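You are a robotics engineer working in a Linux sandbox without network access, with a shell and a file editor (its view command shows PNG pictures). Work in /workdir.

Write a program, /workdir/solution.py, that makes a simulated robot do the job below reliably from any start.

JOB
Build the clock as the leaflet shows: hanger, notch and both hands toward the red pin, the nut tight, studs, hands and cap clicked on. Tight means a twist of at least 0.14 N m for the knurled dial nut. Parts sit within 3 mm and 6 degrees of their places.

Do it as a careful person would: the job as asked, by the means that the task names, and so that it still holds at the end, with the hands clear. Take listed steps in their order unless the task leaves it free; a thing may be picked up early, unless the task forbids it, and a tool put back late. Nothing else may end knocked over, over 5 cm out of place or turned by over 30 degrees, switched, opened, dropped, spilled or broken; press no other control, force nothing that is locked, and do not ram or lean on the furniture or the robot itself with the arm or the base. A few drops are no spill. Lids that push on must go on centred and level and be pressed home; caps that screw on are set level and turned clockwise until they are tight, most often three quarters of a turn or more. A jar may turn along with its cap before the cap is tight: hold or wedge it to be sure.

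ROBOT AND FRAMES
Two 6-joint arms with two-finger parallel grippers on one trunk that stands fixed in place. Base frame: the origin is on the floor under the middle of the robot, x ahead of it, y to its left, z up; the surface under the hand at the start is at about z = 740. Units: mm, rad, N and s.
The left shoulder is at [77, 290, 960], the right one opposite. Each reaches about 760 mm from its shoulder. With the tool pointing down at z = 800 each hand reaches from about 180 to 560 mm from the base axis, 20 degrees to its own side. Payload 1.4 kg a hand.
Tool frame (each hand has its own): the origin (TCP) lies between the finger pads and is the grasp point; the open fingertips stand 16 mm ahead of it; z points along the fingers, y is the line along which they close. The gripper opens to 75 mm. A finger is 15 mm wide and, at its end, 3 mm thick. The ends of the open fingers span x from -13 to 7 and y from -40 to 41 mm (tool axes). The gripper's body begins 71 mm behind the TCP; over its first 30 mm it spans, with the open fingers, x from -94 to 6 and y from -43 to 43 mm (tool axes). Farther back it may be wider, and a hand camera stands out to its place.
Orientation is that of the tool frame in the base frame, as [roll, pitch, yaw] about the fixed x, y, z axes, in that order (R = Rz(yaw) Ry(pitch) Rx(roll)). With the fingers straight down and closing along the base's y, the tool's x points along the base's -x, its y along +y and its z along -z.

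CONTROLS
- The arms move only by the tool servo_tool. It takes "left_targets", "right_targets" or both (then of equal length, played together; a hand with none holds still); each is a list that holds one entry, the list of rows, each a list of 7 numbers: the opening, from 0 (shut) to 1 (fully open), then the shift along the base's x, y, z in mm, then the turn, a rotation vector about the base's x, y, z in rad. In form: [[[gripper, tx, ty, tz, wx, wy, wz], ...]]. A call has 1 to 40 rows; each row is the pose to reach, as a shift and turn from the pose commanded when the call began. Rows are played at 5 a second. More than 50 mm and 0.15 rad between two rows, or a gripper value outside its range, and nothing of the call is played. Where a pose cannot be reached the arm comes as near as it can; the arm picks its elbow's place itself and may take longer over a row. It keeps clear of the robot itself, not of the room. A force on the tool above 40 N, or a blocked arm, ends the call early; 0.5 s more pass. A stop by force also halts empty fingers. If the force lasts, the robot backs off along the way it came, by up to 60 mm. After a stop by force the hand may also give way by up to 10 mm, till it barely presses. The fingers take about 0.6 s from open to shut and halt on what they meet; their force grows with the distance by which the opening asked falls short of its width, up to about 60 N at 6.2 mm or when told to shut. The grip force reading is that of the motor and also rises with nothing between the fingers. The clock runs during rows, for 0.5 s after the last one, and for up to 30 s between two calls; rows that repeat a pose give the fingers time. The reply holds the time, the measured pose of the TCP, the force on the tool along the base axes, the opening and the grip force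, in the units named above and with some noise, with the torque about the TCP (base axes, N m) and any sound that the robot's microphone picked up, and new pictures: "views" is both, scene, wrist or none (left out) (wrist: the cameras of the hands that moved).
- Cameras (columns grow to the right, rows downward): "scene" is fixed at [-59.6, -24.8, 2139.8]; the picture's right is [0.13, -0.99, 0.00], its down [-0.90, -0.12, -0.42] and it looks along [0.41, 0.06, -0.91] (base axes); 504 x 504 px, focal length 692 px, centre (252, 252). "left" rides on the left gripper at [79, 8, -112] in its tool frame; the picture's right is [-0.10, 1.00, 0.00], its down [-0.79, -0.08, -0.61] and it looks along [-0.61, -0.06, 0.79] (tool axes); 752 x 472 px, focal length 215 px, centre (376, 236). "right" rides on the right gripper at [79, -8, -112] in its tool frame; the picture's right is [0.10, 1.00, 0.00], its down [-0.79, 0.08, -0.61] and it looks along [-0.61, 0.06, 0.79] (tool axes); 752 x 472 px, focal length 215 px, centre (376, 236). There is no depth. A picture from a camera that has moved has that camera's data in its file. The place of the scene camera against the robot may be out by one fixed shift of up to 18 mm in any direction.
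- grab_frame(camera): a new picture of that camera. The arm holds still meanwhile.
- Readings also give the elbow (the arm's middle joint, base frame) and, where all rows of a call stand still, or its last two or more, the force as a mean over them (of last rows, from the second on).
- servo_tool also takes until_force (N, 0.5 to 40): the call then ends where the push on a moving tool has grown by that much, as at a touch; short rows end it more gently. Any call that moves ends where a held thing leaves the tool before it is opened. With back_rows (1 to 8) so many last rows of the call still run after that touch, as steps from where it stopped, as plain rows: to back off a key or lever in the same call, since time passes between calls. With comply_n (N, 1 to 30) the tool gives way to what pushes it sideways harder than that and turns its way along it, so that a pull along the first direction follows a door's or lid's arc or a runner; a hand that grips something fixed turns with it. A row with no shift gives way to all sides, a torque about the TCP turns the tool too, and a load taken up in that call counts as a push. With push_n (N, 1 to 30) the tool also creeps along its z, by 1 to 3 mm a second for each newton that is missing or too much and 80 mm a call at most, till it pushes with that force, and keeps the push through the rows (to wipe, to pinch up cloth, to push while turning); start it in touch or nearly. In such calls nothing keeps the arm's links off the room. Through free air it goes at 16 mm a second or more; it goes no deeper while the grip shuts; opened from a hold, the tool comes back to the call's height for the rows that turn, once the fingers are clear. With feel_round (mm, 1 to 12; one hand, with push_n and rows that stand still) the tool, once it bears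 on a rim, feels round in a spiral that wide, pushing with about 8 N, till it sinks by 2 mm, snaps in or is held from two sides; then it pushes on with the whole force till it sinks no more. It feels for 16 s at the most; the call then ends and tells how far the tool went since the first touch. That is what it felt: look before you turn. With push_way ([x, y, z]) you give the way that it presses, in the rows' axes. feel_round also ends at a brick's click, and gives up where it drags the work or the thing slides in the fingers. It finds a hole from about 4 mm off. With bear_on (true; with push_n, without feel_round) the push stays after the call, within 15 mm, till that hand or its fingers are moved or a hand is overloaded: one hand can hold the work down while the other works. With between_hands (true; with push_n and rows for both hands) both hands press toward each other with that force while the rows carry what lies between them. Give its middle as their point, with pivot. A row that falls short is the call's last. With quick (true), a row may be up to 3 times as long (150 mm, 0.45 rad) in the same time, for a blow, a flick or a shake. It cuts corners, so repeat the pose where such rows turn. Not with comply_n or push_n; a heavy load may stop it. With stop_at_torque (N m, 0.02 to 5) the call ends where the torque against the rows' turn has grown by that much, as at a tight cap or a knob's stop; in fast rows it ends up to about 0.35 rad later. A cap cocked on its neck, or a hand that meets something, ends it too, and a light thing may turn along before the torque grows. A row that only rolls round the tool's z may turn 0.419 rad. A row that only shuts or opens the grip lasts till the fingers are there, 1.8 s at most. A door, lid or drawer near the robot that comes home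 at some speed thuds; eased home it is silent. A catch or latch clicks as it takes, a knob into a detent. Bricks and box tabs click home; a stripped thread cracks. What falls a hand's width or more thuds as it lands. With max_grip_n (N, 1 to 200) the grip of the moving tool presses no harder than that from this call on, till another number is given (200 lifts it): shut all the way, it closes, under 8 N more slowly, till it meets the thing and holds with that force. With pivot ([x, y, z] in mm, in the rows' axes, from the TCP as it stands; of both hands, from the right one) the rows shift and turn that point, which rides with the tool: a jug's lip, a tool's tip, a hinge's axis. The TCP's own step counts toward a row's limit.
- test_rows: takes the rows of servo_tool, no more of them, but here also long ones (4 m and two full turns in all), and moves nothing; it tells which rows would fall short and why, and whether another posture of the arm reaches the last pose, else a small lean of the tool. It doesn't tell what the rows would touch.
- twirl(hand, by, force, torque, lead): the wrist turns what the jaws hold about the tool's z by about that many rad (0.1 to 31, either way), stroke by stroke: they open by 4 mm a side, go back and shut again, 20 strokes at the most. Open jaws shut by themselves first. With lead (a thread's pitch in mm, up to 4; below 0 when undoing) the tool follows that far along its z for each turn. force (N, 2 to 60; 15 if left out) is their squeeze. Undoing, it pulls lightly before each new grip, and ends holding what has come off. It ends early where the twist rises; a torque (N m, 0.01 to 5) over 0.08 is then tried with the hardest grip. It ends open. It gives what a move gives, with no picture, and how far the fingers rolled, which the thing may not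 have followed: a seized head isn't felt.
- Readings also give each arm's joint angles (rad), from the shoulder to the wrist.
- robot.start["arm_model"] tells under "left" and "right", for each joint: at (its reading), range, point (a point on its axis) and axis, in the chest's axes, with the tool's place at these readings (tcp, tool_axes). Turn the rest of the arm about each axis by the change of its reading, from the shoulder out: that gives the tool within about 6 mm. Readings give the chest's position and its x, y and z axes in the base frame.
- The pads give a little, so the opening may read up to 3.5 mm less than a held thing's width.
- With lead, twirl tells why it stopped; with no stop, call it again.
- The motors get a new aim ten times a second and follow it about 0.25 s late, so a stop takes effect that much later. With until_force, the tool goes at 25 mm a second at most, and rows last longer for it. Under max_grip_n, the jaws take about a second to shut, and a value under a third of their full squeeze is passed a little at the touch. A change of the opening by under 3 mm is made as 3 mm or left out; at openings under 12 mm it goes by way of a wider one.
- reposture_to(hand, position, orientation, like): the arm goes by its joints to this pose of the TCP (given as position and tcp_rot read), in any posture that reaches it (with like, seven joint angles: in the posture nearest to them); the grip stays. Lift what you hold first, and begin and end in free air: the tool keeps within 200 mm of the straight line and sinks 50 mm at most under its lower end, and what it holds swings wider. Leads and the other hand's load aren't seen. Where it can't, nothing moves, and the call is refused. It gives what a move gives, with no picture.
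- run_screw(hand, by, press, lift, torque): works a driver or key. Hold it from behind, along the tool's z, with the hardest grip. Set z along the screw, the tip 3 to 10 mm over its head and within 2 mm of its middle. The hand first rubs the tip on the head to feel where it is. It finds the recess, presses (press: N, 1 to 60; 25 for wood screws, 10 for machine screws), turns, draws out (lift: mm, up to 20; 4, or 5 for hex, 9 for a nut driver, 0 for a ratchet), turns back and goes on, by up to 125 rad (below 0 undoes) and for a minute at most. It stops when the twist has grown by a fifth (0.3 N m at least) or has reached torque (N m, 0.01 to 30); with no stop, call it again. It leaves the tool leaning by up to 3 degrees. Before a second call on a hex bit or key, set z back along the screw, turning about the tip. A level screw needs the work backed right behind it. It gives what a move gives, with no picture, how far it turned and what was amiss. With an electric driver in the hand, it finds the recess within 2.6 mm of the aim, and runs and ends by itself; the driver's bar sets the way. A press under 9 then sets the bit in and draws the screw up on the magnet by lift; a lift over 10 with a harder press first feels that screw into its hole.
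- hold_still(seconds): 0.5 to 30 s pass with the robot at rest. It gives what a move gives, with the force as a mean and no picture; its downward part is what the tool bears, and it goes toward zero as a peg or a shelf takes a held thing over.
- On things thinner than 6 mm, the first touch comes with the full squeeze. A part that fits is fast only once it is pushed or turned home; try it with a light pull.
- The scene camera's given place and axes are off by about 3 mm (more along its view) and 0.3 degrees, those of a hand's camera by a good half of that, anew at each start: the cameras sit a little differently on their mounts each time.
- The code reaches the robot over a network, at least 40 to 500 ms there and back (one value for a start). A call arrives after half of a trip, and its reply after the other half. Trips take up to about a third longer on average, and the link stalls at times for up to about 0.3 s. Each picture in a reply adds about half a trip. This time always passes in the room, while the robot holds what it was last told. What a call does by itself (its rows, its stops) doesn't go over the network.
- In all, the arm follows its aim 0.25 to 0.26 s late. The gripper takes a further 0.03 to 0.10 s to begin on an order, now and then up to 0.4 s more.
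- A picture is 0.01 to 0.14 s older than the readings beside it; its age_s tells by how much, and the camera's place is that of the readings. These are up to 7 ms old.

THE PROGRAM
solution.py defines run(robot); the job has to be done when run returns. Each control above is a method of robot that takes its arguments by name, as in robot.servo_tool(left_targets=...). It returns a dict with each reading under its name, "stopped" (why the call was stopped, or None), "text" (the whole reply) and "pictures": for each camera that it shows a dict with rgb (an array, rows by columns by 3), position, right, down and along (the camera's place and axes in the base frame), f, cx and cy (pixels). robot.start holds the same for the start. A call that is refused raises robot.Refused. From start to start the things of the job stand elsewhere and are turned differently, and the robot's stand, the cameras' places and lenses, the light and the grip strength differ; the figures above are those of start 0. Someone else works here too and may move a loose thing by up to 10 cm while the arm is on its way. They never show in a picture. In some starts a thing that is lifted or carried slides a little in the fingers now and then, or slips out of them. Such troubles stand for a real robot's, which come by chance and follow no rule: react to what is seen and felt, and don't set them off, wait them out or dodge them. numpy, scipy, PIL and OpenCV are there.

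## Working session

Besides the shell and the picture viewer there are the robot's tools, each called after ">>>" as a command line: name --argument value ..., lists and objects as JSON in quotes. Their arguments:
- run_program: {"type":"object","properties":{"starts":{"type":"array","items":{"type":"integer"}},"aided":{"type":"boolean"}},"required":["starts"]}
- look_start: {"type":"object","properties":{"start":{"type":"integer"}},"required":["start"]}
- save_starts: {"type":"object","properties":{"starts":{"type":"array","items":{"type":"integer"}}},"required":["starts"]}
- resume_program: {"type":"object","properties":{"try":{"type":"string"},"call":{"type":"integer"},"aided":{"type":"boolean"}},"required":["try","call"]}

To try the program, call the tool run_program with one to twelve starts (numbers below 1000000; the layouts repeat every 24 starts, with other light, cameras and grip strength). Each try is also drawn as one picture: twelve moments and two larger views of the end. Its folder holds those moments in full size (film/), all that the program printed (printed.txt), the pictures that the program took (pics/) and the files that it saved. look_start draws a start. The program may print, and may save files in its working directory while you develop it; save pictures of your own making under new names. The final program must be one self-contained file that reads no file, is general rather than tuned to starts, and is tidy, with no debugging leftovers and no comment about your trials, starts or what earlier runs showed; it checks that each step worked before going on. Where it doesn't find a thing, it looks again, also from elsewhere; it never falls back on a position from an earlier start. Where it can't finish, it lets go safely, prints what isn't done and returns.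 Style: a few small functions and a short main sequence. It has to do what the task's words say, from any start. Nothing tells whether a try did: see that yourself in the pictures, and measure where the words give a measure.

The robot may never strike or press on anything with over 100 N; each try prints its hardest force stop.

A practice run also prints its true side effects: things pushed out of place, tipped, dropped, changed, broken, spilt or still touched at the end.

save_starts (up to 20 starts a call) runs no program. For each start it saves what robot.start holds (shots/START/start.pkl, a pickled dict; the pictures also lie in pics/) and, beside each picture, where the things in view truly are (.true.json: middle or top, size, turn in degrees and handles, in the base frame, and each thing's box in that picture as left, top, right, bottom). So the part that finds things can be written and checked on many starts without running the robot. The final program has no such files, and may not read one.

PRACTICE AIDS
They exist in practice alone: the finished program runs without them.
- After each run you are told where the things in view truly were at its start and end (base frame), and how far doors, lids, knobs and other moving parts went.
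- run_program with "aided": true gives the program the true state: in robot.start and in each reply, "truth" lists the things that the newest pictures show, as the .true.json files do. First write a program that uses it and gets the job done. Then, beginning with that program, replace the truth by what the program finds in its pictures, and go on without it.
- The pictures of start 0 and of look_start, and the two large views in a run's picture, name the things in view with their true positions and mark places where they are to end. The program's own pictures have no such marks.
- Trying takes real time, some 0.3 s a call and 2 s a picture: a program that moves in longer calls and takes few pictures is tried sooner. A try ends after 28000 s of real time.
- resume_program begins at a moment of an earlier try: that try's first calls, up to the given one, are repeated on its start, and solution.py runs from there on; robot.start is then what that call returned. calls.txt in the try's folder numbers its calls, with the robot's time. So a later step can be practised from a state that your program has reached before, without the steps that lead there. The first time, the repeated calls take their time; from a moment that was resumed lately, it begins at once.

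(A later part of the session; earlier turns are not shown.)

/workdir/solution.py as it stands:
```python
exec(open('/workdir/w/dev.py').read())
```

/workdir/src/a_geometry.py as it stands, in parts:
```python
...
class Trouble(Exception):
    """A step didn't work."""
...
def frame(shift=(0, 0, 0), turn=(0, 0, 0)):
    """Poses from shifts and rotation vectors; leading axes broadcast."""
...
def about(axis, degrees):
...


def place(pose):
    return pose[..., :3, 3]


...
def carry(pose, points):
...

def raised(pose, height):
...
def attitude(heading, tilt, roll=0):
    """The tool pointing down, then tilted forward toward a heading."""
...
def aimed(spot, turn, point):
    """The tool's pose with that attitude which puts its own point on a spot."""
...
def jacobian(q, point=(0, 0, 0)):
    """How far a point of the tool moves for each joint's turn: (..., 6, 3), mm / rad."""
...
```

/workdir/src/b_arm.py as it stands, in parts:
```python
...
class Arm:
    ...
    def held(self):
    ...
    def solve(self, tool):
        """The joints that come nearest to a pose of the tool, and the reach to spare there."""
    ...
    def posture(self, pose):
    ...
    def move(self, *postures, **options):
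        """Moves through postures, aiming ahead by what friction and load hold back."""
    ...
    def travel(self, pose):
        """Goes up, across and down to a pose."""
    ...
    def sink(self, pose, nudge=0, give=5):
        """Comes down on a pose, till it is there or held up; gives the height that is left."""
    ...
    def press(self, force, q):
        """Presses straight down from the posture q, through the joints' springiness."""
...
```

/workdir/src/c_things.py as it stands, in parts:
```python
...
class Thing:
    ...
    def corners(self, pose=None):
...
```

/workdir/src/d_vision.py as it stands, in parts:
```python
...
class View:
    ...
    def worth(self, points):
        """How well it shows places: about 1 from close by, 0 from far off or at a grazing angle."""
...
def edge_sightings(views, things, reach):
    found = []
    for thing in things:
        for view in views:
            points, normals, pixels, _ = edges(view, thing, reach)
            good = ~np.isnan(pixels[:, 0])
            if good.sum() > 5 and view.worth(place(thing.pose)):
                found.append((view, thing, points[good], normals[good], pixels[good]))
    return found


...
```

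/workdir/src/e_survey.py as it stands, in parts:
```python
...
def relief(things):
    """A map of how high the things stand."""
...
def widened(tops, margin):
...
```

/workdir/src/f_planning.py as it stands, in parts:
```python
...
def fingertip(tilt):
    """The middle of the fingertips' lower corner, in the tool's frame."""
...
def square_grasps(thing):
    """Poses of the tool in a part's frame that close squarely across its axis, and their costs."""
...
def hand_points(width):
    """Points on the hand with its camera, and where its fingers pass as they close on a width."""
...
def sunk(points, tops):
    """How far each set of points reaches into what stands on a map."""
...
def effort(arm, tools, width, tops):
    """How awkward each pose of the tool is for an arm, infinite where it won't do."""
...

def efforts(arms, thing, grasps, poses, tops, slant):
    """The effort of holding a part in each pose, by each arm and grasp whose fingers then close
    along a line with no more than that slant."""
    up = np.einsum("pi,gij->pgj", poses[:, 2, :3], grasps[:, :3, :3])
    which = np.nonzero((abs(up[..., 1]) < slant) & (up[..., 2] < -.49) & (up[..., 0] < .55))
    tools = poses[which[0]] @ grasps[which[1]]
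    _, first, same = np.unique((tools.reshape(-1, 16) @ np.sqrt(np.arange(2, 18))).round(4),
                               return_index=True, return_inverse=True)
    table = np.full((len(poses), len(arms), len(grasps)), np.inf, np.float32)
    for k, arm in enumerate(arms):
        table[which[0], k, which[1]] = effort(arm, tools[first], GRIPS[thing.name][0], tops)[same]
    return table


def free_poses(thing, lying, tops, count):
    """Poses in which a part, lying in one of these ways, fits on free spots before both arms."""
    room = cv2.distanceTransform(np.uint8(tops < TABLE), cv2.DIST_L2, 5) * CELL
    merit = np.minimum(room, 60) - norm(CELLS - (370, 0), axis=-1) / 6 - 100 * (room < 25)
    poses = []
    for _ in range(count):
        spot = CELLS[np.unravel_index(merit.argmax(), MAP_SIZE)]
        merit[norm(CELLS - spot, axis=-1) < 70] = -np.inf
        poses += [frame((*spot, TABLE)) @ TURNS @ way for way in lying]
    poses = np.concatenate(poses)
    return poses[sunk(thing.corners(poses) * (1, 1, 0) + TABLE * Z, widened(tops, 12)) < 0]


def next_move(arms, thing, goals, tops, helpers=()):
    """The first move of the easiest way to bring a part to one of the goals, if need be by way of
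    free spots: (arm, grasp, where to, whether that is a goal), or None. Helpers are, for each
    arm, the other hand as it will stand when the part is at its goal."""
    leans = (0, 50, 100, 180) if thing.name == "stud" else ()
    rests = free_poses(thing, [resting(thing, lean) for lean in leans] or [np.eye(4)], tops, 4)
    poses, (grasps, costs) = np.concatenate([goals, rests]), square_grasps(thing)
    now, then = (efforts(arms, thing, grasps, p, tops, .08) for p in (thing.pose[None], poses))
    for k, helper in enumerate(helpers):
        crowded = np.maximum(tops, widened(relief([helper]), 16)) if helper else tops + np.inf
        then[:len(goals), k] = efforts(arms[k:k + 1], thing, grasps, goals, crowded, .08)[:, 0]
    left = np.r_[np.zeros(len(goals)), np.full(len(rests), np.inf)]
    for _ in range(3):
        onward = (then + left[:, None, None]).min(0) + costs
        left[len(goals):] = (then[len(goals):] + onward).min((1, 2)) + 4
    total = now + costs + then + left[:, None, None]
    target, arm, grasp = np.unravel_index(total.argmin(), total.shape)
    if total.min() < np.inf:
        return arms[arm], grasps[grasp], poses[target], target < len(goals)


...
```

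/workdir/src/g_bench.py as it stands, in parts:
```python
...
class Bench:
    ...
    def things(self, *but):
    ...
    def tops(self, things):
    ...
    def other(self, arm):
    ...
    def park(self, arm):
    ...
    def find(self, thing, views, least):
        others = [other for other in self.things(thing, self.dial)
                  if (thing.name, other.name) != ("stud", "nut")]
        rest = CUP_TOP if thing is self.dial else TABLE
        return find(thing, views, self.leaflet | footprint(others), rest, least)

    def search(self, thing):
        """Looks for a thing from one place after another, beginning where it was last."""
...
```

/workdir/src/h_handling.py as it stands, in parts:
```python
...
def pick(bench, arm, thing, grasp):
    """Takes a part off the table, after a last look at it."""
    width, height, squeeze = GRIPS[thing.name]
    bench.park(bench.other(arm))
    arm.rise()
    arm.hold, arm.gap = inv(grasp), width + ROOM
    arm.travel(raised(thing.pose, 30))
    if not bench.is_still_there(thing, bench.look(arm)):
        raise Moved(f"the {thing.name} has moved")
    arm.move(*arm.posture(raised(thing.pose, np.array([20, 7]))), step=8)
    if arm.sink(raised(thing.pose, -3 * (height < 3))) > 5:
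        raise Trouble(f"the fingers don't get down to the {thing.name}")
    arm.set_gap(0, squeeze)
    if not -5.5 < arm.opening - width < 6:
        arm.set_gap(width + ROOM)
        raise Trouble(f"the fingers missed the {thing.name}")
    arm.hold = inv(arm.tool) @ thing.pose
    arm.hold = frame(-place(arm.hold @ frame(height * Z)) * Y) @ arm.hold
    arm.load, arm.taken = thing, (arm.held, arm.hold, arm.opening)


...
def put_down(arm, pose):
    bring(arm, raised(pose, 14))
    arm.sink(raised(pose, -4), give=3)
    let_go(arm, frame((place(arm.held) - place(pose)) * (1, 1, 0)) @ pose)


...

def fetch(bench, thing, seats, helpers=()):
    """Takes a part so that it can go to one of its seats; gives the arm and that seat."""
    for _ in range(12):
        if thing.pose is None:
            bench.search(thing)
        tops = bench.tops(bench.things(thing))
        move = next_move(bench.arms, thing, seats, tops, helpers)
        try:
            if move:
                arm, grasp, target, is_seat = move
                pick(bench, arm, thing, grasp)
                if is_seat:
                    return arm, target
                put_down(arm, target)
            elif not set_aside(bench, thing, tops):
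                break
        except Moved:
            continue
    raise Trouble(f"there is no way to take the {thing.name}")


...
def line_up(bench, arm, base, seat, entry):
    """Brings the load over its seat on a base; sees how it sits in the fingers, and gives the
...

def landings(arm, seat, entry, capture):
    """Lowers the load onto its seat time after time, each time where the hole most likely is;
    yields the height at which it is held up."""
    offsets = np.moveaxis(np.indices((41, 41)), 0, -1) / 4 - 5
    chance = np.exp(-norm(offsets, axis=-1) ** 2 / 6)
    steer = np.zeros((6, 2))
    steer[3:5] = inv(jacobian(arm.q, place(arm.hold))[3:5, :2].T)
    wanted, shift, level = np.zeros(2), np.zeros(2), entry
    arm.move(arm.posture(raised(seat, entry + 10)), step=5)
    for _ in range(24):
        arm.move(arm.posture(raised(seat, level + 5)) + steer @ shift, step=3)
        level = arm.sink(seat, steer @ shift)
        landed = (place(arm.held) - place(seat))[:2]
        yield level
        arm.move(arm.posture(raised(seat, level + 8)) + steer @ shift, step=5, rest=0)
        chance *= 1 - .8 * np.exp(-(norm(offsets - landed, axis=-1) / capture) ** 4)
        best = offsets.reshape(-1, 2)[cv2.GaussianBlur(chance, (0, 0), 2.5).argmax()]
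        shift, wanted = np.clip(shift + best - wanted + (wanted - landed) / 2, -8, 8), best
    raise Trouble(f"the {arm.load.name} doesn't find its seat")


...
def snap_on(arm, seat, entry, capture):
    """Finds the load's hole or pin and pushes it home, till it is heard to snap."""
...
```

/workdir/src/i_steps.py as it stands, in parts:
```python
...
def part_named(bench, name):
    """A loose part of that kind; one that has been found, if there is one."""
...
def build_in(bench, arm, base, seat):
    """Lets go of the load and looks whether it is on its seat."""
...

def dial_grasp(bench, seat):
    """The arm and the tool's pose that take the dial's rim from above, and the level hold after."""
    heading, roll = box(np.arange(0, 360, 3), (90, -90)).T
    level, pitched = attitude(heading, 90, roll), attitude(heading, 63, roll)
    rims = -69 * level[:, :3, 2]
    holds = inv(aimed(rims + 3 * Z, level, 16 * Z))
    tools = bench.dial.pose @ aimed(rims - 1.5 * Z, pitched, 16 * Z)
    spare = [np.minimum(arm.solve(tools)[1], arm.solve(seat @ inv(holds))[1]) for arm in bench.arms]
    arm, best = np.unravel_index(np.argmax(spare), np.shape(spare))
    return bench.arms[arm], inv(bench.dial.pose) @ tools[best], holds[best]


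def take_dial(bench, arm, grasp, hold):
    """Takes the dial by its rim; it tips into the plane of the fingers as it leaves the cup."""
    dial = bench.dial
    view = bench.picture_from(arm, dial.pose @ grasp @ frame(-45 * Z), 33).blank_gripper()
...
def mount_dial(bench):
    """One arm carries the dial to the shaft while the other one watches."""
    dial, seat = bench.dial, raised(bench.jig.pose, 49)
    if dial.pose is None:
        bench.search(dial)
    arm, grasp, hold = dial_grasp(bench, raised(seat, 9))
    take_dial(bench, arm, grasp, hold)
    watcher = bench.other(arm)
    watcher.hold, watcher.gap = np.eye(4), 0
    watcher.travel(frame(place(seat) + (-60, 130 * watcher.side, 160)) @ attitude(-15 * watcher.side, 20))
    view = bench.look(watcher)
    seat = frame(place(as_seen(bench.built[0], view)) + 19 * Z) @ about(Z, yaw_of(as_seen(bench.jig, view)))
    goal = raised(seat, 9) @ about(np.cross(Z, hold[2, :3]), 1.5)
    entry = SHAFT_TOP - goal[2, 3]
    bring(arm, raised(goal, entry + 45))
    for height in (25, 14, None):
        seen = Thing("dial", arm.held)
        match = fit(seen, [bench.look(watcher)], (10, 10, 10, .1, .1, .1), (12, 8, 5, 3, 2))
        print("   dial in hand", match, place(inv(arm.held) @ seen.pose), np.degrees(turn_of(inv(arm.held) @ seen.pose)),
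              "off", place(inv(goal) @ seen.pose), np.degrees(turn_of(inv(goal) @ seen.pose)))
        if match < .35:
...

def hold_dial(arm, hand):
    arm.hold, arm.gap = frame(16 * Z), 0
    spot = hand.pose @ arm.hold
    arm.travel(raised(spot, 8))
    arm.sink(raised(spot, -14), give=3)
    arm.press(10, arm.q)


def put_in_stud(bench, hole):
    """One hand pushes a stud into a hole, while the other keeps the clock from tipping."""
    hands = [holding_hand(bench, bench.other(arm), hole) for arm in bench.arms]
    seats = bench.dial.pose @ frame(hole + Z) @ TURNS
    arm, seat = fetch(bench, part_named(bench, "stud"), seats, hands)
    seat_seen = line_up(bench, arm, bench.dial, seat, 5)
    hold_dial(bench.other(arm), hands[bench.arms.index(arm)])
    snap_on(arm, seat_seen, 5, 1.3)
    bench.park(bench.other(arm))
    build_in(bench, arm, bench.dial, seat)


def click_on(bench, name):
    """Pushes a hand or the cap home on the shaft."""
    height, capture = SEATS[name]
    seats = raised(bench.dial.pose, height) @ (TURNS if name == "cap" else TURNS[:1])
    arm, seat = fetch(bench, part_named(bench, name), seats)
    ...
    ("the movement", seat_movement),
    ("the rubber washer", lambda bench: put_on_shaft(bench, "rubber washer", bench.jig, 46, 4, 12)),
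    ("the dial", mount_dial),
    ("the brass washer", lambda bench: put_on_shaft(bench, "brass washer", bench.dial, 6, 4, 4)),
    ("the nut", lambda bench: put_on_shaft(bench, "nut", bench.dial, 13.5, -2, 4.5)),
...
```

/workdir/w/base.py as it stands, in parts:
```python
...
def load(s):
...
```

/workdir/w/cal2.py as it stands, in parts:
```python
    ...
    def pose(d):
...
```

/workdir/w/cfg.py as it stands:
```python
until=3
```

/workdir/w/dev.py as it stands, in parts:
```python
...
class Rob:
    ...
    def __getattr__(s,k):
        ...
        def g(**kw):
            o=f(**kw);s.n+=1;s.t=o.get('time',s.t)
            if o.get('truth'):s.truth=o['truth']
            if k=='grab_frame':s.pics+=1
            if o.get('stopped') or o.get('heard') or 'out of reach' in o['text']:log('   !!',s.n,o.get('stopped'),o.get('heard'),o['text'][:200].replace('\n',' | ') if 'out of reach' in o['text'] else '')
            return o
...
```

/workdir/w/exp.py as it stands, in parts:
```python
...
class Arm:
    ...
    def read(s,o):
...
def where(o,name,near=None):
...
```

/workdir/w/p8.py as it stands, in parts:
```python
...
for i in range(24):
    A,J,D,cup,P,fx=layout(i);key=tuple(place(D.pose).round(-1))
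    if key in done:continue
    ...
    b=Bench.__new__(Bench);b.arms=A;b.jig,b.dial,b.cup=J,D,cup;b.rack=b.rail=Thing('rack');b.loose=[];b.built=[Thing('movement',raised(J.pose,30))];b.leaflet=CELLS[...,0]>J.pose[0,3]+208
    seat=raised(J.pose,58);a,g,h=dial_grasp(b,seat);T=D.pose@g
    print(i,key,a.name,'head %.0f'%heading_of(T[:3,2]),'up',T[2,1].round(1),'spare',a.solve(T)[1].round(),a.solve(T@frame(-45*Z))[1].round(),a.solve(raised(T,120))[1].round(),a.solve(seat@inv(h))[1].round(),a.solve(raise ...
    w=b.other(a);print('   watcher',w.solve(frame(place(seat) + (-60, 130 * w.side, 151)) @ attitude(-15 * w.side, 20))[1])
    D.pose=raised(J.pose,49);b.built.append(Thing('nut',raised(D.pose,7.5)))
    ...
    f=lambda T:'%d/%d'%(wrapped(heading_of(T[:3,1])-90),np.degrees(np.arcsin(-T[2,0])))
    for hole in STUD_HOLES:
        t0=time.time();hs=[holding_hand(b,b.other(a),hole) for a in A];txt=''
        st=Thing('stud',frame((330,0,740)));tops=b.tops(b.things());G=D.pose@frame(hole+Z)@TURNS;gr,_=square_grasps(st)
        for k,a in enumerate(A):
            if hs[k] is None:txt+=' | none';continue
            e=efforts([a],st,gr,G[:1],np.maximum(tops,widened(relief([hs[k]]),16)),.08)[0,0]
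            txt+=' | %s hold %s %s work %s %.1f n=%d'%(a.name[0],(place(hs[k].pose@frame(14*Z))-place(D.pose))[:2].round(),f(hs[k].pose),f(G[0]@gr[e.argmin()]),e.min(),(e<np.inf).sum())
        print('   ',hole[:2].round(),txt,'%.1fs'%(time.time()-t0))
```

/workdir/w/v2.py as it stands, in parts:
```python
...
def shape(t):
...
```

```bash
cd /workdir; cat > w/ed.py <<'EOF'
def sub(f,a,b):
    f='/workdir/src/'+[x for x in __import__('os').listdir('/workdir/src') if x.startswith(f)][0] if len(f)==1 else f
    s=open(f).read();assert s.count(a)==1,(f,a,s.count(a));open(f,'w').write(s.replace(a,b))
def fn(f,name,new):
    """replace a top-level def (or method if new is indented)"""
    import re
    f='/workdir/src/'+[x for x in __import__('os').listdir('/workdir/src') if x.startswith(f)][0]
    s=open(f).read();ind=re.match(r' *',new).group() if new else ''
    m=re.search(r'^%sdef %s\(.*?(?=^\n*%s\S|\Z)'%(ind,name,' {0,%d}'%len(ind)),s,re.S|re.M);assert m,name
    open(f,'w').write(s[:m.start()]+new+s[m.end():])
EOF
python - <<'EOF'
exec(open('/workdir/w/ed.py').read())
sub('f','''def next_move(arms, thing, goals, tops, helpers=()):
    """The first move of the easiest way to bring a part to one of the goals, if need be by way of
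    free spots: (arm, grasp, where to, whether that is a goal), or None. Helpers are, for each
    arm, the other hand as it will stand when the part is at its goal."""''','''def next_move(arms, thing, goals, tops, toll):
    """The first move of the easiest way to bring a part to one of the goals, if need be by way of
    free spots: (arm, grasp, where to, whether that is a goal), or None."""''')
sub('f','''    now, then = (efforts(arms, thing, grasps, p, tops, .08) for p in (thing.pose[None], poses))
    for k, helper in enumerate(helpers):
        crowded = np.maximum(tops, widened(relief([helper]), 16)) if helper else tops + np.inf
        then[:len(goals), k] = efforts(arms[k:k + 1], thing, grasps, goals, crowded, .08)[:, 0]
''','''    now = efforts(arms, thing, grasps, thing.pose[None], tops, .08)
    then = np.concatenate([efforts(arms, thing, grasps, goals, tops, .08, toll),
                           efforts(arms, thing, grasps, rests, tops, .08)])
''')
sub('f','''def efforts(arms, thing, grasps, poses, tops, slant):
    """The effort of holding a part in each pose, by each arm and grasp whose fingers then close
    along a line with no more than that slant."""''','''def efforts(arms, thing, grasps, poses, tops, slant, toll=None):
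    """The effort of holding a part in each pose, by each arm and grasp whose fingers then close
    along a line with no more than that slant. A toll for the tool's poses may come on top."""''')
sub('f','''        table[which[0], k, which[1]] = effort(arm, tools[first], GRIPS[thing.name][0], tops)[same]
''','''        cost = effort(arm, tools[first], GRIPS[thing.name][0], tops)
        if toll:
            cost[cost < np.inf] += toll(arm, tools[first][cost < np.inf])
        table[which[0], k, which[1]] = cost[same]
''')
sub('f','''def free_poses(''','''def crowding(arm, tools, others):
    """How much each pose of an arm's tool and each one of the other arm's get in each other's way."""
    mine, theirs = (carry(poses, BALLS[:, :3]) for poses in (tools, others))
    gap = np.min([(norm(mine[:, None, None, k] - theirs, axis=-1) - BALLS[:, 3]).min(-1) - radius
                  for k, radius in enumerate(BALLS[:, 3])], 0)
    crossed = arm.side * (mine[:, None, -1, 1] - theirs[:, -1, 1]) < 100
    return np.where(crossed | (gap < 20), np.inf, np.maximum(5 - gap / 10, 0) ** 2)


def free_poses(''')
sub('f','''TRUNK = ''','''BALLS = np.array(                       # that fill a hand up to its wrist: centre and radius
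    [(0, 0, 8, 10), (-10, 0, -12, 20), (35, 0, -105, 22), (79, 0, -112, 24)]
    + [(x, side * y, z, 27) for x, y, z in ((-28, 12, -38), (-20, 20, -72), (-68, 20, -72)) for side in (1, -1)]
    + [(-44, 0, -125, 36), (-44, 0, -180, 38)], float)
TRUNK = ''')
sub('h','seats, helpers=()','seats, toll=None');sub('h','tops, helpers)','tops, toll)')
fn('i','holding_hand','''def holdings(bench, arm, hole):
    """Poses of a tool that holds the dial down against a push at a hole, and their efforts."""
    spots = box(*[np.arange(-45, 46, 22.5)] * 2, (11,))
    spots = spots[(norm(spots[:, :2], axis=1) > 40) & (spots @ hole < norm(hole))]
    heading, tilt = box(np.arange(-90, 91, 15), np.arange(10, 51, 10)).T
    tools = aimed(carry(bench.dial.pose, spots)[:, None], attitude(heading, tilt), fingertip(tilt))
    tools = tools.reshape(-1, 4, 4)
    cost = effort(arm, tools, 0, bench.tops(bench.things()))
    return tools[cost < 6], cost[cost < 6] / 2
''')
fn('i','hold_dial','''def hold_dial(arm, tool):
    arm.hold, arm.gap = frame(16 * Z), 0
    spot = tool @ arm.hold
    arm.travel(raised(spot, 8))
    arm.sink(raised(spot, -14), give=3)
    arm.press(10, arm.q)
''')
fn('i','put_in_stud','''def put_in_stud(bench, hole):
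    """One hand pushes a stud into a hole, while the other keeps the clock from tipping."""
    helps = {arm: holdings(bench, bench.other(arm), hole) for arm in bench.arms}

    def costs(arm, tools):
        return crowding(arm, tools, helps[arm][0]) + helps[arm][1]

    arm, seat = fetch(bench, part_named(bench, "stud"), bench.dial.pose @ frame(hole + Z) @ TURNS,
                      lambda arm, tools: costs(arm, tools).min(1, initial=np.inf))
    seat_seen = line_up(bench, arm, bench.dial, seat, 5)
    working = raised(seat @ inv(arm.hold), np.array([0, 20]))
    hold_dial(bench.other(arm), helps[arm][0][costs(arm, working).clip(0, 99).sum(0).argmin()])
    snap_on(arm, seat_seen, 5, 1.3)
    bench.park(bench.other(arm))
    build_in(bench, arm, bench.dial, seat)
''')
fn('i','dial_grasp','''def dial_grasp(bench, seat):
    """The arm and the tool's pose that take the dial's rim from above, and the level hold after."""
    heading, pitch, roll = box(np.arange(0, 360, 3), (12, 17, 22, 27), (90, -90)).T
    level, pitched = attitude(heading, 90, roll), attitude(heading, 90 - pitch, roll)
    rims = 3 * Z - 69 * level[:, :3, 2]
    holds = inv(aimed(rims, level, 16 * Z)) @ about(level[:, :3, 0] * np.sign(roll)[:, None], 0)
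    grasps = aimed(rims - 9 * np.outer(np.tan(np.radians(pitch)), Z), pitched, 16 * Z)
    goals = seat @ about(np.cross(Z, level[:, :3, 2]), 2.5)
    tools = np.array([bench.dial.pose @ grasps, goals @ inv(holds)])
    low = bench.tops([thing for thing in bench.things() if thing.corners()[:, 2].max() < TABLE + 20])
    in_way = sunk(carry(tools, hand_points(20)), widened(low, 8)).max(0) > -5
    ease = [np.minimum(arm.solve(tools)[1].min(0), 70) - 30 * in_way - pitch / 3 for arm in bench.arms]
    arm, best = np.unravel_index(np.argmax(ease), np.shape(ease))
    return bench.arms[arm], grasps[best], inv(aimed(rims, level, 16 * Z))[best]
''')
sub('i','''    holds = inv(aimed(rims, level, 16 * Z)) @ about(level[:, :3, 0] * np.sign(roll)[:, None], 0)
''','''    holds = inv(aimed(rims, level, 16 * Z))
''')
sub('i','inv(aimed(rims, level, 16 * Z))[best]','holds[best]')
sub('i','''    watcher.travel(frame(place(seat) + (-60, 130 * watcher.side, 160)) @ attitude(-15 * watcher.side, 20))
''','''    posts = frame(place(seat) + (-60, 130 * watcher.side, 165)) @ attitude(-15 * watcher.side, (20, 30, 40))
    watcher.travel(posts[np.argmax(np.minimum(watcher.solve(posts)[1], 15))])
''')
sub('i','hold[2, :3]), 1.5)','hold[2, :3]), 2.5)')
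s=open('/workdir/w/p8.py').read()
s=s[:s.index("    for hole in STUD")]+'''    for hole in STUD_HOLES:
        t0=time.time();helps={a:holdings(b,b.other(a),hole) for a in A};txt=''
        st=Thing('stud',frame((330,0,740)));tops=b.tops(b.things());G=D.pose@frame(hole+Z)@TURNS;gr,_=square_grasps(st)
        costs=lambda a,T:crowding(a,T,helps[a][0])+helps[a][1]
        E=efforts(A,st,gr,G[:1],tops,.08,lambda a,T:costs(a,T).min(1,initial=np.inf))[0]
        for a,e in zip(A,E):
            if e.min()==np.inf:txt+=' | none';continue
            T=G[0]@gr[e.argmin()];k=costs(a,T[None])[0].argmin();H=helps[a][0][k]
            txt+=' | %s work %s %.1f n=%d hold %s %s cr %.1f'%(a.name[0],f(T),e.min(),(e<e.min()+3).sum(),(place(H@frame(14*Z))-place(D.pose))[:2].round(),f(H),crowding(a,T[None],H[None])[0,0])
        print('   ',hole[:2].round(),txt,'%.1fs'%(time.time()-t0))
'''
s=s.replace("T=D.pose@g\n","T=D.pose@g;seat=seat@about(np.cross(Z,h[2,:3]),2.5)\n").replace("key=tuple(place(D.pose).round(-1))","key=tuple(place(D.pose)[:2].round(-1).tolist())").replace("'up',T[2,1].round(1)","'up',T[2,1].round(1),'pitch',np.degrees(np.arcsin(-T[2,2])).round()").replace("w=b.other(a);print('   watcher',w.solve(frame(place(seat) + (-60, 130 * w.side, 151)) @ attitude(-15 * w.side, 20))[1])","pass")
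open('/workdir/w/p8.py','w').write(s)
EOF
python w/p8.py
```

```text
0 (580.0, 280.0) right head 40 up 1.0 pitch 12.0 spare 66.0 110.0 80.0 74.0 127.0 57.0 [ 0.22  1.23  0.14 -1.3   1.09  1.49]
   nut left 33 [  51.48 -108.52] 25.0
    [66.  0.]  | l work -30/34 1.1 n=42 hold [-43. -44.] 30/50 cr 0.0 | r work 40/45 1.6 n=26 hold [-43.  44.] -30/50 cr 0.0 0.3s
    [ 0. 66.]  | l work -10/25 0.6 n=182 hold [-44. -42.] 75/40 cr 0.0 | none 0.8s
    [-66.  -0.]  | l work -20/40 1.0 n=141 hold [ 46. -43.] 59/40 cr 0.1 | r work 30/40 0.9 n=88 hold [47. 43.] -45/29 cr 0.2 0.9s
    [ -0. -66.]  | none | r work 30/29 0.7 n=125 hold [-44.  43.] -59/40 cr 0.1 0.7s
1 (620.0, 340.0) left head -14 up 0.9 pitch 22.0 spare 99.0 74.0 109.0 77.0 94.0 55.0 [-0.85  1.21  0.18 -1.29  1.21  1.45]
   nut left 29 [ 48.59 -91.41] 34.99999999999999
    [66.  0.]  | l work -30/40 1.4 n=28 hold [-43. -44.] 30/50 cr 0.0 | r work 50/60 3.4 n=4 hold [-43.  44.] -15/50 cr 0.0 0.1s
    [ 0. 66.]  | l work -30/29 0.8 n=130 hold [-44. -43.] 59/40 cr 0.1 | none 0.2s
    [-66.  -0.]  | l work -30/45 1.6 n=61 hold [ 47. -43.] 45/50 cr 0.0 | r work 40/45 1.3 n=61 hold [47. 43.] -45/40 cr 0.0 0.3s
    [ -0. -66.]  | none | r work 40/45 1.3 n=61 hold [48. 44.] -30/29 cr 0.0 0.3s
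2 (580.0, 240.0) right head 40 up 1.0 pitch 12.0 spare 100.0 144.0 116.0 74.0 99.0 60.0 [ 0.11  1.21  0.18 -1.3   1.2   1.46]
   nut left 29 [  36.89 -103.11] 40.00000000000002
    [66.  0.]  | l work -30/40 1.3 n=34 hold [-43. -44.] 30/50 cr 0.0 | r work 30/40 1.3 n=34 hold [-43.  44.] -30/50 cr 0.0 0.3s
    [ 0. 66.]  | l work -30/29 0.6 n=156 hold [-44. -43.] 59/40 cr 0.1 | none 0.9s
    [-66.  -0.]  | l work -30/40 1.0 n=127 hold [ 47. -43.] 45/29 cr 0.2 | r work 30/40 1.0 n=127 hold [47. 43.] -45/29 cr 0.2 1.1s
    [ -0. -66.]  | none | r work 30/29 0.6 n=158 hold [-44.  43.] -59/40 cr 0.1 0.8s
4 (580.0, 340.0) left head -14 up 0.9 pitch 27.0 spare 93.0 60.0 93.0 50.0 58.0 15.0 [-0.94  1.16  0.34 -1.35  1.31  1.41]
   nut left 33 [  56.5 -103.5] 15.000000000000014
    [66.  0.]  | l work -30/34 1.0 n=48 hold [-43. -43.] 45/50 cr 0.0 | r work 40/50 2.1 n=18 hold [-43.  44.] -30/50 cr 0.0 0.3s
    [ 0. 66.]  | l work -10/25 0.6 n=189 hold [-44. -42.] 75/40 cr 0.0 | none 0.5s
    [-66.  -0.]  | l work -20/40 1.2 n=95 hold [ 46. -43.] 59/40 cr 0.1 | r work 30/40 1.0 n=82 hold [47. 43.] -45/29 cr 0.2 0.6s
    [ -0. -66.]  | none | r work 59/40 0.9 n=95 hold [48. 44.] -30/29 cr 0.1 0.4s
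5 (580.0, 380.0) left head -8 up 0.9 pitch 27.0 spare 96.0 67.0 96.0 42.0 45.0 0.0 [-0.87  1.14  0.4  -1.37  1.34  1.39]
   nut left 33 [ 61.94 -98.06] 15.000000000000012
    [66.  0.]  | l work -30/29 1.0 n=54 hold [-43. -43.] 45/50 cr 0.0 | r work 50/55 3.0 n=6 hold [-43.  44.] -15/50 cr 0.0 0.2s
    [ 0. 66.]  | l work -10/25 0.6 n=194 hold [-44. -42.] 75/40 cr 0.0 | none 0.3s
    [-66.  -0.]  | l work -30/40 1.4 n=86 hold [ 46. -43.] 59/50 cr 0.1 | r work 40/45 1.1 n=63 hold [47. 43.] -45/29 cr 0.0 0.4s
    [ -0. -66.]  | none | r work 50/45 1.0 n=70 hold [48. 44.] -15/29 cr 0.0 0.4s
7 (620.0, 380.0) left head -8 up 0.9 pitch 22.0 spare 102.0 76.0 115.0 69.0 80.0 39.0 [-0.78  1.19  0.23 -1.31  1.25  1.44]
   nut left 31 [ 58.61 -91.39] 29.999999999999996
    [66.  0.]  | l work -30/40 1.4 n=32 hold [-43. -43.] 45/50 cr 0.0 | none 0.1s
    [ 0. 66.]  | l work -10/29 0.9 n=124 hold [-43. -43.] 45/50 cr 0.0 | none 0.2s
    [-66.  -0.]  | l work -40/49 2.4 n=48 hold [ 24. -43.] 59/50 cr 0.0 | r work 40/45 1.5 n=44 hold [48. 44.] -30/29 cr 0.1 0.2s
    [ -0. -66.]  | none | r work 40/45 1.4 n=43 hold [48. 44.] -30/29 cr 0.0 0.2s
9 (620.0, 240.0) right head 34 up 1.0 pitch 12.0 spare 67.0 111.0 82.0 98.0 140.0 80.0 [ 0.11  1.25  0.05 -1.23  1.1   1.49]
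   nut left 23 [ 24.53 -85.47] 45.000000000000014
    [66.  0.]  | l work -30/45 2.0 n=18 hold [-43. -44.] 30/50 cr 0.1 | r work 30/45 2.0 n=18 hold [-43.  44.] -30/50 cr 0.1 0.1s
    [ 0. 66.]  | l work -30/29 0.9 n=98 hold [-44. -43.] 59/40 cr 0.1 | none 0.3s
    [-66.  -0.]  | l work -30/45 1.3 n=70 hold [ 47. -43.] 45/40 cr 0.0 | r work 30/45 1.3 n=70 hold [47. 43.] -45/40 cr 0.0 0.3s
    [ -0. -66.]  | none | r work 30/29 0.9 n=99 hold [-44.  43.] -59/40 cr 0.1 0.2s
21 (580.0, 180.0) left head -35 up 0.9 pitch 22.0 spare 70.0 58.0 79.0 70.0 124.0 52.0 [-1.08  1.22  0.15 -1.3   1.08  1.49]
   nut right 33 [108.52 -51.48] 25.0
    [66.  0.]  | l work -40/45 1.6 n=26 hold [-43. -44.] 30/50 cr 0.0 | r work 30/34 1.1 n=42 hold [-43.  44.] -30/50 cr 0.0 0.3s
    [ 0. 66.]  | l work -30/29 0.7 n=123 hold [-44. -43.] 59/40 cr 0.1 | none 0.5s
    [-66.  -0.]  | l work -30/40 0.9 n=88 hold [ 47. -43.] 45/29 cr 0.2 | r work 20/40 1.0 n=141 hold [46. 43.] -59/40 cr 0.1 0.7s
    [ -0. -66.]  | none | r work 10/25 0.6 n=183 hold [-44.  42.] -75/40 cr 0.0 0.6s
22 (580.0, 80.0) left head -35 up -0.9 pitch 22.0 spare 135.0 116.0 233.0 87.0 138.0 70.0 [-1.1   1.24  0.09 -1.26  1.09 -1.66]
   nut right 33 [ 98.06 -61.94] 15.000000000000014
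    [66.  0.]  | l work -50/55 3.0 n=6 hold [-43. -44.] 15/50 cr 0.0 | r work 30/29 1.0 n=54 hold [-43.  43.] -45/50 cr 0.0 0.2s
    [ 0. 66.]  | l work -50/45 1.0 n=68 hold [ 48. -44.] 15/29 cr 0.0 | none 0.3s
    [-66.  -0.]  | l work -40/45 1.1 n=63 hold [ 47. -43.] 45/29 cr 0.0 | r work 30/40 1.4 n=86 hold [46. 43.] -59/50 cr 0.1 0.3s
    [ -0. -66.]  | none | r work 10/25 0.6 n=194 hold [-44.  42.] -75/40 cr 0.0 0.3s
```

```bash
cd /workdir; echo "until=5" > w/cfg.py; python -c "
exec(open('/workdir/solution.py').read())"
```

```text
(no output)
```

>>> run_program --starts '[0]' --aided true

```text
start 0: the program ran to its end; ended at 1070 s after 365 calls; force stops 0; side effects: none; picture: runs/045_start0/film.png
truly, at the start (base frame, mm): clock movement middle [321.0, 99.0, 769.0], turned 75.0 degrees; poured dial middle [575.0, 285.0, 795.0], turned -125.0 degrees; rubber washer middle [388.0, -110.0, 741.0], turned 148.0 degrees; brass washer middle [513.0, -109.0, 741.0], turned 163.0 degrees; knurled dial nut middle [369.0, -5.0, 744.0], turned 168.0 degrees; hour stud middle [484.0, -323.0, 747.0], turned 104.0 degrees; hour stud middle [671.0, -122.0, 747.0], turned 149.0 degrees; hour stud middle [386.0, -160.0, 747.0], turned 162.0 degrees; hour stud middle [412.0, -64.0, 747.0], turned 130.0 degrees; short hour hand middle [497.0, 338.0, 744.0], turned -66.0 degrees; long minute hand middle [454.0, 424.0, 744.0], turned 110.0 degrees; centre cap middle [397.0, 73.0, 745.0], turned -75.0 degrees
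truly, at the end (base frame, mm): clock movement middle [530.0, 50.0, 799.0], turned -90.0 degrees; poured dial middle [575.0, 285.0, 795.0], turned -125.0 degrees; rubber washer middle [519.0, 51.0, 787.0], turned 165.0 degrees; brass washer middle [513.0, -109.0, 741.0], turned 163.0 degrees; knurled dial nut middle [369.0, -5.0, 744.0], turned 168.0 degrees; hour stud middle [484.0, -323.0, 747.0], turned 104.0 degrees; hour stud middle [671.0, -122.0, 747.0], turned 149.0 degrees; hour stud middle [386.0, -160.0, 747.0], turned 162.0 degrees; hour stud middle [412.0, -64.0, 747.0], turned 130.0 degrees; short hour hand middle [497.0, 338.0, 744.0], turned -66.0 degrees; long minute hand middle [454.0, 424.0, 744.0], turned 110.0 degrees; centre cap middle [397.0, 73.0, 745.0], turned -75.0 degrees
the dial has moved
the dial can't be found
the dial can't be found
the dial has moved
END at step 4 of 15 calls 365 time 1070.2 real 842
```

```bash
cd /workdir; cat runs/045_start0/log.txt; ls runs/045_start0 | head -30
```

```text
===== 0 finding the parts call 0 time 0 real 0
    jig [509.5  55.6 740. ] yaw 0.3 lean 0
    dial [563.6 291.5 792. ] yaw -34.9 lean 0
    cup [563.6 291.5 740. ] yaw -34.9 lean 0
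    rack [ 556.2 -184.6  740. ] yaw 0.2 lean 0
    rail [ 445.4 -135.2  740. ] yaw 0.4 lean 0
    movement [320.7 101.2 740. ] yaw 165.7 lean 0
    minute hand [471.5 442.2 740. ] yaw -159.7 lean 0
    hour hand [467.5 336.6 740. ] yaw 24.0 lean 0
    rubber washer [ 377.7 -105.8  740. ] yaw 2.2 lean 0
    nut [358.4   0.4 740. ] yaw -3.0 lean 0
    brass washer [ 503.8 -103.2  740. ] yaw -3.4 lean 0
    cap [385.8  78.2 740. ] yaw 10.1 lean 0
    stud [ 475.3 -318.4  740. ] yaw 0.9 lean 0
    stud [402.1 -59.4 740. ] yaw -9.2 lean 0
    stud [ 662.6 -115.9  740. ] yaw 14.5 lean 0
    stud [ 376.5 -156.1  740. ] yaw 11.1 lean 0
    missing []
===== 1 making room call 71 time 176.20 real 142
===== 2 the movement call 71 time 176.20 real 147
71 pick left movement [320.7 101.2 740. ] lean 0 [320.   99.6 777.5] h66 t20 r0
74   still True [322.1 101.2 740. ] yaw 165.95 TRUE [321.0, 99.0, 769.0] yaw 75.0 tilt 0
77     sink l [-1.7  0.3 -1.4] F [0.2, -0.1, 1.1]
78   picked, opening 6.10 tool off [-1.2 -0.2 -1.4]
78 line_up left [509.9  58.  806.1] h-100 t20 r0 spare 28
81   hold change [ 0.4 -0.   0.4] 0.9 deg seat change [ 0.4 -1.3  0.3] held [505.2  57.3 789.4] TRUE [526.0, 53.0, 818.0] yaw -90.0 tilt 1
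##    movement [-0.5  0.3  0.2]
##    built_in movement 0.58 [-0.3  0.9  0.8] -0.41
90   built [509.5  55.6 770. ] TRUE [530.0, 50.0, 799.0] yaw -91.0 tilt 0
===== 3 the rubber washer call 90 time 258.30 real 203
91 pick left rubber washer [ 377.7 -105.8  740. ] lean 0 [ 375.8 -103.7  755.8] h-48 t25 r0
93   still True [ 378.7 -105.2  740. ] yaw 5.59 TRUE [388.0, -110.0, 741.0] yaw 148.0 tilt 0
96     sink l [-1.8 -0.2  4.9] F [0.3, 0.3, 5.0]
97   picked, opening 18.60 tool off [-0.4 -1.7  1.7]
97 line_up left [508.   56.9 807.5] h-40 t26 r-0 spare 79
100   hold change [ 2.1 -0.4 -0.8] -1.9 deg seat change [-0.7 -0.6 -0.9] held [511.   55.1 842.1] TRUE [520.0, 50.0, 845.0] yaw 163.0 tilt 1
107     sink l [ 1.1 -2.1 24.2] F [1.2, -1.7, 3.7]
113     sink l [ 1.1 -1.6 15.2] F [2.0, -0.3, 2.9]
117     sink l [ 0.4 -0.7 15.9] F [0.6, 0.2, 2.6]
121     sink l [ 0.2  0.2 16. ] F [0.9, 0.1, 2.0]
125     sink l [-0.2 -0.4 16. ] F [0.5, -0.2, 3.1]
129     sink l [-0.1 -0.1 15.8] F [0.6, -0.9, 4.8]
133     sink l [-0.   0.9 15.8] F [0.1, 0.0, 2.5]
137     sink l [-0.3  0.2 16.1] F [1.3, -0.6, 3.5]
141     sink l [-0.1  1.  16. ] F [-0.6, -0.6, 3.1]
145     sink l [ 0.2  1.1 15.9] F [-2.4, 0.3, 2.9]
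149     sink l [-0.1  0.5 15.8] F [0.5, -1.0, 3.7]
153     sink l [-0.1 -1.  15.5] F [1.8, -0.7, 4.3]
157     sink l [-0.4  0.4 15.8] F [-0.7, 0.5, 2.9]
161     sink l [-0.   0.8 15.8] F [1.1, -0.8, 3.2]
169     sink l [1.3 0.5 0.3] F [0.4, -0.2, 0.9]
##    built_in rubber washer 0.53 [-1.2  0.9  0.4] -0.72
172   built [509.5  55.6 786. ] TRUE [519.0, 51.0, 787.0] yaw 165.0 tilt 0
===== 4 the dial call 172 time 422.60 real 383
##    dial 0 [563.6 291.5 792. ]
## the dial has moved
178 search dial [563.6 291.5 792. ]
## the dial can't be found
259 search dial [563.6 291.5 792. ]
## the dial can't be found
338 search dial [563.6 291.5 792. ]
360   found [563.8 291.6 792. ] TRUE [575.0, 285.0, 795.0] yaw -125.0 tilt 0
##    dial 0 [563.8 291.6 792. ]
## the dial has moved
## END at step 4 of 15 calls 365 time 1070.20 real 842
calls.txt
ck1.pkl
ck2.pkl
ck3.pkl
ck4.pkl
film
film.png
log.txt
pics
printed.txt
solution.py
v100.pkl
v172.pkl
v177.pkl
v181.pkl
v262.pkl
v341.pkl
v362.pkl
v74.pkl
v81.pkl
v90.pkl
v93.pkl
```

```bash
cd /workdir; sed -n 68,112p runs/045_start0/calls.txt | cut -c1-150
```

```text
68 173.0 s servo_tool
69 173.3 s grab_frame
70 176.2 s servo_tool
71 176.6 s grab_frame
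72 213.6 s servo_tool
73 219.7 s servo_tool
74 220.0 s grab_frame
75 222.3 s servo_tool
76 224.2 s servo_tool
77 225.6 s servo_tool
78 227.9 s servo_tool
79 230.8 s servo_tool
80 239.2 s servo_tool
81 239.6 s grab_frame
82 242.3 s servo_tool
83 245.3 s servo_tool
84 247.4 s servo_tool
85 249.7 s servo_tool
86 251.5 s servo_tool
87 253.2 s servo_tool
88 255.4 s servo_tool
89 258.3 s servo_tool
90 258.7 s grab_frame
91 260.8 s servo_tool
92 266.0 s servo_tool
93 266.3 s grab_frame
94 268.6 s servo_tool
95 270.5 s servo_tool
96 272.1 s servo_tool
97 275.5 s servo_tool
98 278.7 s servo_tool
99 283.6 s servo_tool
100 283.9 s grab_frame
101 285.8 s servo_tool
102 288.1 s servo_tool
103 289.9 s servo_tool
104 291.8 s servo_tool
105 293.6 s servo_tool
106 295.5 s servo_tool
107 297.3 s servo_tool
108 299.2 s servo_tool
109 301.3 s servo_tool
110 303.3 s servo_tool
111 305.2 s servo_tool
112 307.1 s servo_tool
```

```bash
cd /workdir; python - <<'EOF'
exec(open('/workdir/w/ed.py').read())
fn('b','sink','''    def sink(self, pose, height, give=5, nudge=0, via=()):
        """Comes down to a height over a pose, and on till it is there or held up; gives the
        height that is left."""
        while True:
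            self.move(*via, self.posture(raised(pose, height)) + nudge, step=3)
            left = self.held[2, 3] - pose[2, 3]
            if left < .7 or left - height > give:
                return left
            height, via = height - np.clip(.75 * left, 1, 5), ()
''')
sub('h','''    arm.move(*arm.posture(raised(thing.pose, np.array([20, 7]))), step=8)
    if arm.sink(raised(thing.pose, -3 * (height < 3))) > 5:''','''    arm.move(*arm.posture(raised(thing.pose, np.array([20, 10]))), step=8, rest=0)
    if arm.sink(raised(thing.pose, -3 * (height < 3)), 1.5) > 6:''')
sub('h','arm.sink(raised(pose, -4), give=3)','arm.sink(raised(pose, -4), 3, give=3)')
sub('i','arm.sink(raised(spot, -14), give=3)','arm.sink(raised(spot, -14), 6, give=3)')
fn('h','landings','''def landings(arm, seat, entry, capture):
    """Lowers the load onto its seat time after time, each time where the hole most likely is;
    yields the height at which it is held up. The wrist does the steering, as it sticks least."""
    offsets = np.moveaxis(np.indices((41, 41)), 0, -1) / 4 - 5
    chance = np.exp(-norm(offsets, axis=-1) ** 2 / 6)
    slopes, steer = jacobian(arm.posture(seat), place(arm.hold)), np.zeros((6, 2))
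    steer[3:5] = inv(slopes[3:5, :2].T)
    steer -= np.outer(arm.posture(raised(seat, 1)) - arm.posture(seat), slopes[:, 2] @ steer)
    wanted, shift, level, way = np.zeros(2), np.zeros(2), entry, []
    for _ in range(24):
        way.append(arm.posture(raised(seat, level + 5)) + steer @ shift)
        level = arm.sink(seat, max(level - 5.5, -1), 4.5, steer @ shift, way)
        landed = (place(arm.held) - place(seat))[:2]
        yield level
        way = [arm.posture(raised(seat, level + 7)) + steer @ shift]
        chance *= 1 - .8 * np.exp(-(norm(offsets - landed, axis=-1) / capture) ** 4)
        best = offsets.reshape(-1, 2)[cv2.GaussianBlur(chance, (0, 0), 2.5).argmax()]
        shift, wanted = np.clip(shift + best - wanted + (wanted - landed) / 2, -8, 8), best
    raise Trouble(f"the {arm.load.name} doesn't find its seat")
''')
sub('d','''if good.sum() > 5 and view.worth(place(thing.pose)):''','''if good.sum() > 5 and (len(views) == 1 or view.worth(place(thing.pose))):''')
sub('g','''self.things(thing, self.dial)
                  if (thing.name, other.name) != ("stud", "nut")]''','''self.things(thing, self.dial)
                  if (thing.name, other.name) not in (("stud", "nut"), ("dial", "cup"))]''')
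sub('i','bench.jig, 46, 4, 12)','bench.jig, 46, 4, 20)')
sub('i','bench.dial, 6, 4, 4)','bench.dial, 6, 4, 11)')
sub('/workdir/w/dev.py','''            o=f(**kw);s.n+=1;''','''            t0=time.time();o=f(**kw);s.n+=1;open('times.txt','a').write('%d %s %.1f %.1f\\n'%(s.n,k,o.get('time',s.t)-s.t,time.time()-t0));''')
EOF
echo "until=6;resume='045_start0/ck4.pkl'" > w/cfg.py; python -c "
exec(open('/workdir/solution.py').read())"
```

```text
(no output)
```

>>> resume_program --try "045_start0" --call 172 --aided true

```text
start 0: the program ran to its end; ended at 583 s after 49 calls; force stops 0; side effects: clock dial is still touched; picture: runs/046_start0/film.png
truly, at the start (base frame, mm): clock movement middle [321.0, 99.0, 769.0], turned 75.0 degrees; poured dial middle [575.0, 285.0, 795.0], turned -125.0 degrees; rubber washer middle [388.0, -110.0, 741.0], turned 148.0 degrees; brass washer middle [513.0, -109.0, 741.0], turned 163.0 degrees; knurled dial nut middle [369.0, -5.0, 744.0], turned 168.0 degrees; hour stud middle [484.0, -323.0, 747.0], turned 104.0 degrees; hour stud middle [671.0, -122.0, 747.0], turned 149.0 degrees; hour stud middle [386.0, -160.0, 747.0], turned 162.0 degrees; hour stud middle [412.0, -64.0, 747.0], turned 130.0 degrees; short hour hand middle [497.0, 338.0, 744.0], turned -66.0 degrees; long minute hand middle [454.0, 424.0, 744.0], turned 110.0 degrees; centre cap middle [397.0, 73.0, 745.0], turned -75.0 degrees
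truly, at the end (base frame, mm): clock movement middle [530.0, 49.0, 799.0], turned -90.0 degrees; poured dial middle [574.0, 291.0, 800.0], turned -124.0 degrees; rubber washer middle [519.0, 49.0, 787.0], turned 165.0 degrees; brass washer middle [513.0, -109.0, 741.0], turned 163.0 degrees; knurled dial nut middle [369.0, -5.0, 744.0], turned 168.0 degrees; hour stud middle [484.0, -323.0, 747.0], turned 104.0 degrees; hour stud middle [671.0, -122.0, 747.0], turned 149.0 degrees; hour stud middle [386.0, -160.0, 747.0], turned 162.0 degrees; hour stud middle [412.0, -64.0, 747.0], turned 130.0 degrees; short hour hand middle [497.0, 338.0, 744.0], turned -66.0 degrees; long minute hand middle [454.0, 424.0, 744.0], turned 110.0 degrees; centre cap middle [397.0, 73.0, 745.0], turned -75.0 degrees; leaflet middle [837.0, 55.0, 873.0], turned -91.0 degrees
the right arm stopped: out of reach
Traceback (most recent call last):
  File "<string>", line 80, in run
  File "/workdir/src/i_steps.py", line 256, in attempt
    recover(bench)
    ~~~~~~~^^^^^^^
  File "/workdir/src/h_handling.py", line 60, in recover
    put_down(arm, pose)
    ~~~~~~~~^^^^^^^^^^^
  File "<string>", line 38, in g
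  File "/workdir/src/h_handling.py", line 46, in put_down
    let_go(arm, frame((place(arm.held) - place(pose)) * (1, 1, 0)) @ pose)
    ~~~~~~^^^^^^^^^^^^^^^^^^^^^^^^^^^^^^^^^^^^^^^^^^^^^^^^^^^^^^^^^^^^^^^^
  File "/workdir/src/h_handling.py", line 39, in let_go
    arm.set_gap(GRIPS[arm.load.name][0] + ROOM)
                ~~~~~^^^^^^^^^^^^^^^
KeyError: 'dial'

END at step 4 of 15 calls 221 time 582.8 real 150
```

```bash
cd /workdir; cat runs/046_start0/log.txt | head -40; cat runs/046_start0/times.txt | tr '\n' ';'
```

```text
===== 4 the dial call 172 time 0 real 0
##    dial 0.41 [563.8 292.5 793.4]
##    dial in hand 0.71 [ 1.6  1.5 -2.5] [-0.2  0.6  0.8] off [ 0.7 -1.8 61. ] [-0.8  2.5  0.3]
##    dial in hand 0.73 [-0.2  0.8 -0.1] [-0.  -0.   0.1] off [-0.8 -2.3 54.9] [ 0.  -0.1  0.1]
##    dial in hand 0.75 [-0.2  0.5  0.2] [0. 0. 0.] off [-0.8 -1.3 43.7] [0.2 0.3 0.1]
196     sink r [1.  0.7 9.5] F [-1.4, 0.3, 0.4]
197     sink r [-2.4 -0.5 11.5] F [-1.9, 0.1, 2.2]
198     sink r [-2.5 -1.3 12.9] F [-1.3, 0.7, 0.5]
199     sink r [ 3.4  0.6 17. ] F [-1.7, 0.4, 2.7]
200     sink r [-2.2 -1.6 19. ] F [-0.8, 1.8, 2.0]
203     sink r [1.1 0.3 9. ] F [-1.4, -0.4, 1.5]
204     sink r [ 1.  -0.2  9.5] F [-2.0, 0.9, 1.4]
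205     sink r [0.7 0.5 9.1] F [-2.3, 0.3, 2.3]
206     sink r [0.1 0.  9.4] F [-1.3, -1.0, 0.6]
207     sink r [-0.5  0.9  9.2] F [-1.1, 0.4, 2.3]
208     sink r [-5.4 -6.6 19.6] F [-0.5, -0.1, 2.6]
213     sink r [1.  0.5 3.8] F [-0.6, 0.0, 1.2]
214     sink r [ 0.6 -0.4  3.9] F [-2.0, 0.0, 0.8]
215     sink r [-0.1 -1.  12.3] F [-1.8, 0.4, 1.6]
   !! 216 None None time: 566.1 | left_position: [463.1, 174.2, 958.2] | left_tcp_rot: [-3.112, 0.403, 2.901] | left_force: [0.1, -0.1, 0.3] | left_torque: [0.03, -0.04, 0.0] | left_opening: 0.0 | left_finger_force: 46.1 | left_joint 
## the right arm stopped: out of reach
219 put_down right [504.8 231.8 797.8] lean 102 [504.8 231.8 797.8] h-44 t0 r78
221     sink r [-1.1  5.6 20.4] F [-1.0, -1.4, 1.7]
## Traceback (most recent call last):
  File "<string>", line 80, in run
  File "/workdir/src/i_steps.py", line 256, in attempt
    recover(bench)
    ~~~~~~~^^^^^^^
  File "/workdir/src/h_handling.py", line 60, in recover
    put_down(arm, pose)
    ~~~~~~~~^^^^^^^^^^^
  File "<string>", line 38, in g
  File "/workdir/src/h_handling.py", line 46, in put_down
    let_go(arm, frame((place(arm.held) - place(pose)) * (1, 1, 0)) @ pose)
    ~~~~~~^^^^^^^^^^^^^^^^^^^^^^^^^^^^^^^^^^^^^^^^^^^^^^^^^^^^^^^^^^^^^^^^
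  File "/workdir/src/h_handling.py", line 39, in let_go
    arm.set_gap(GRIPS[arm.load.name][0] + ROOM)
                ~~~~~^^^^^^^^^^^^^^^
KeyError: 'dial'

173 servo_tool 425.0 1.0;174 servo_tool 6.4 3.0;175 servo_tool 8.9 4.5;176 servo_tool 1.9 0.9;177 grab_frame 0.0 0.9;178 servo_tool 3.9 1.5;179 servo_tool 3.6 2.2;180 servo_tool 6.1 6.9;181 servo_tool 2.0 2.1;182 servo_tool 5.1 5.1;183 grab_frame 0.0 1.0;184 servo_tool 4.5 3.3;185 grab_frame 0.0 1.1;186 servo_tool 2.3 1.5;187 servo_tool 1.8 1.3;188 grab_frame 0.0 0.8;189 servo_tool 2.3 1.4;190 servo_tool 1.6 1.1;191 grab_frame 0.0 0.9;192 servo_tool 3.6 2.1;193 servo_tool 1.7 1.2;194 servo_tool 1.7 1.3;195 servo_tool 1.6 1.3;196 servo_tool 1.7 1.2;197 servo_tool 4.7 3.8;198 servo_tool 3.6 2.9;199 servo_tool 4.1 3.5;200 servo_tool 4.9 4.4;201 servo_tool 4.6 4.2;202 servo_tool 1.7 1.3;203 servo_tool 1.6 1.3;204 servo_tool 4.1 3.8;205 servo_tool 4.1 4.1;206 servo_tool 4.3 4.3;207 servo_tool 5.1 6.1;208 servo_tool 7.4 10.0;209 servo_tool 8.3 9.9;210 servo_tool 1.7 1.7;211 servo_tool 1.6 2.0;212 servo_tool 1.7 2.0;213 servo_tool 1.4 2.1;214 servo_tool 5.3 6.5;215 servo_tool 4.5 6.2;216 servo_tool 5.7 7.1;217 servo_tool 2.5 2.6;218 reposture_to 1.0 0.8;219 servo_tool 5.1 4.7;220 servo_tool 5.7 4.9;221 servo_tool 2.4 1.8;
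```

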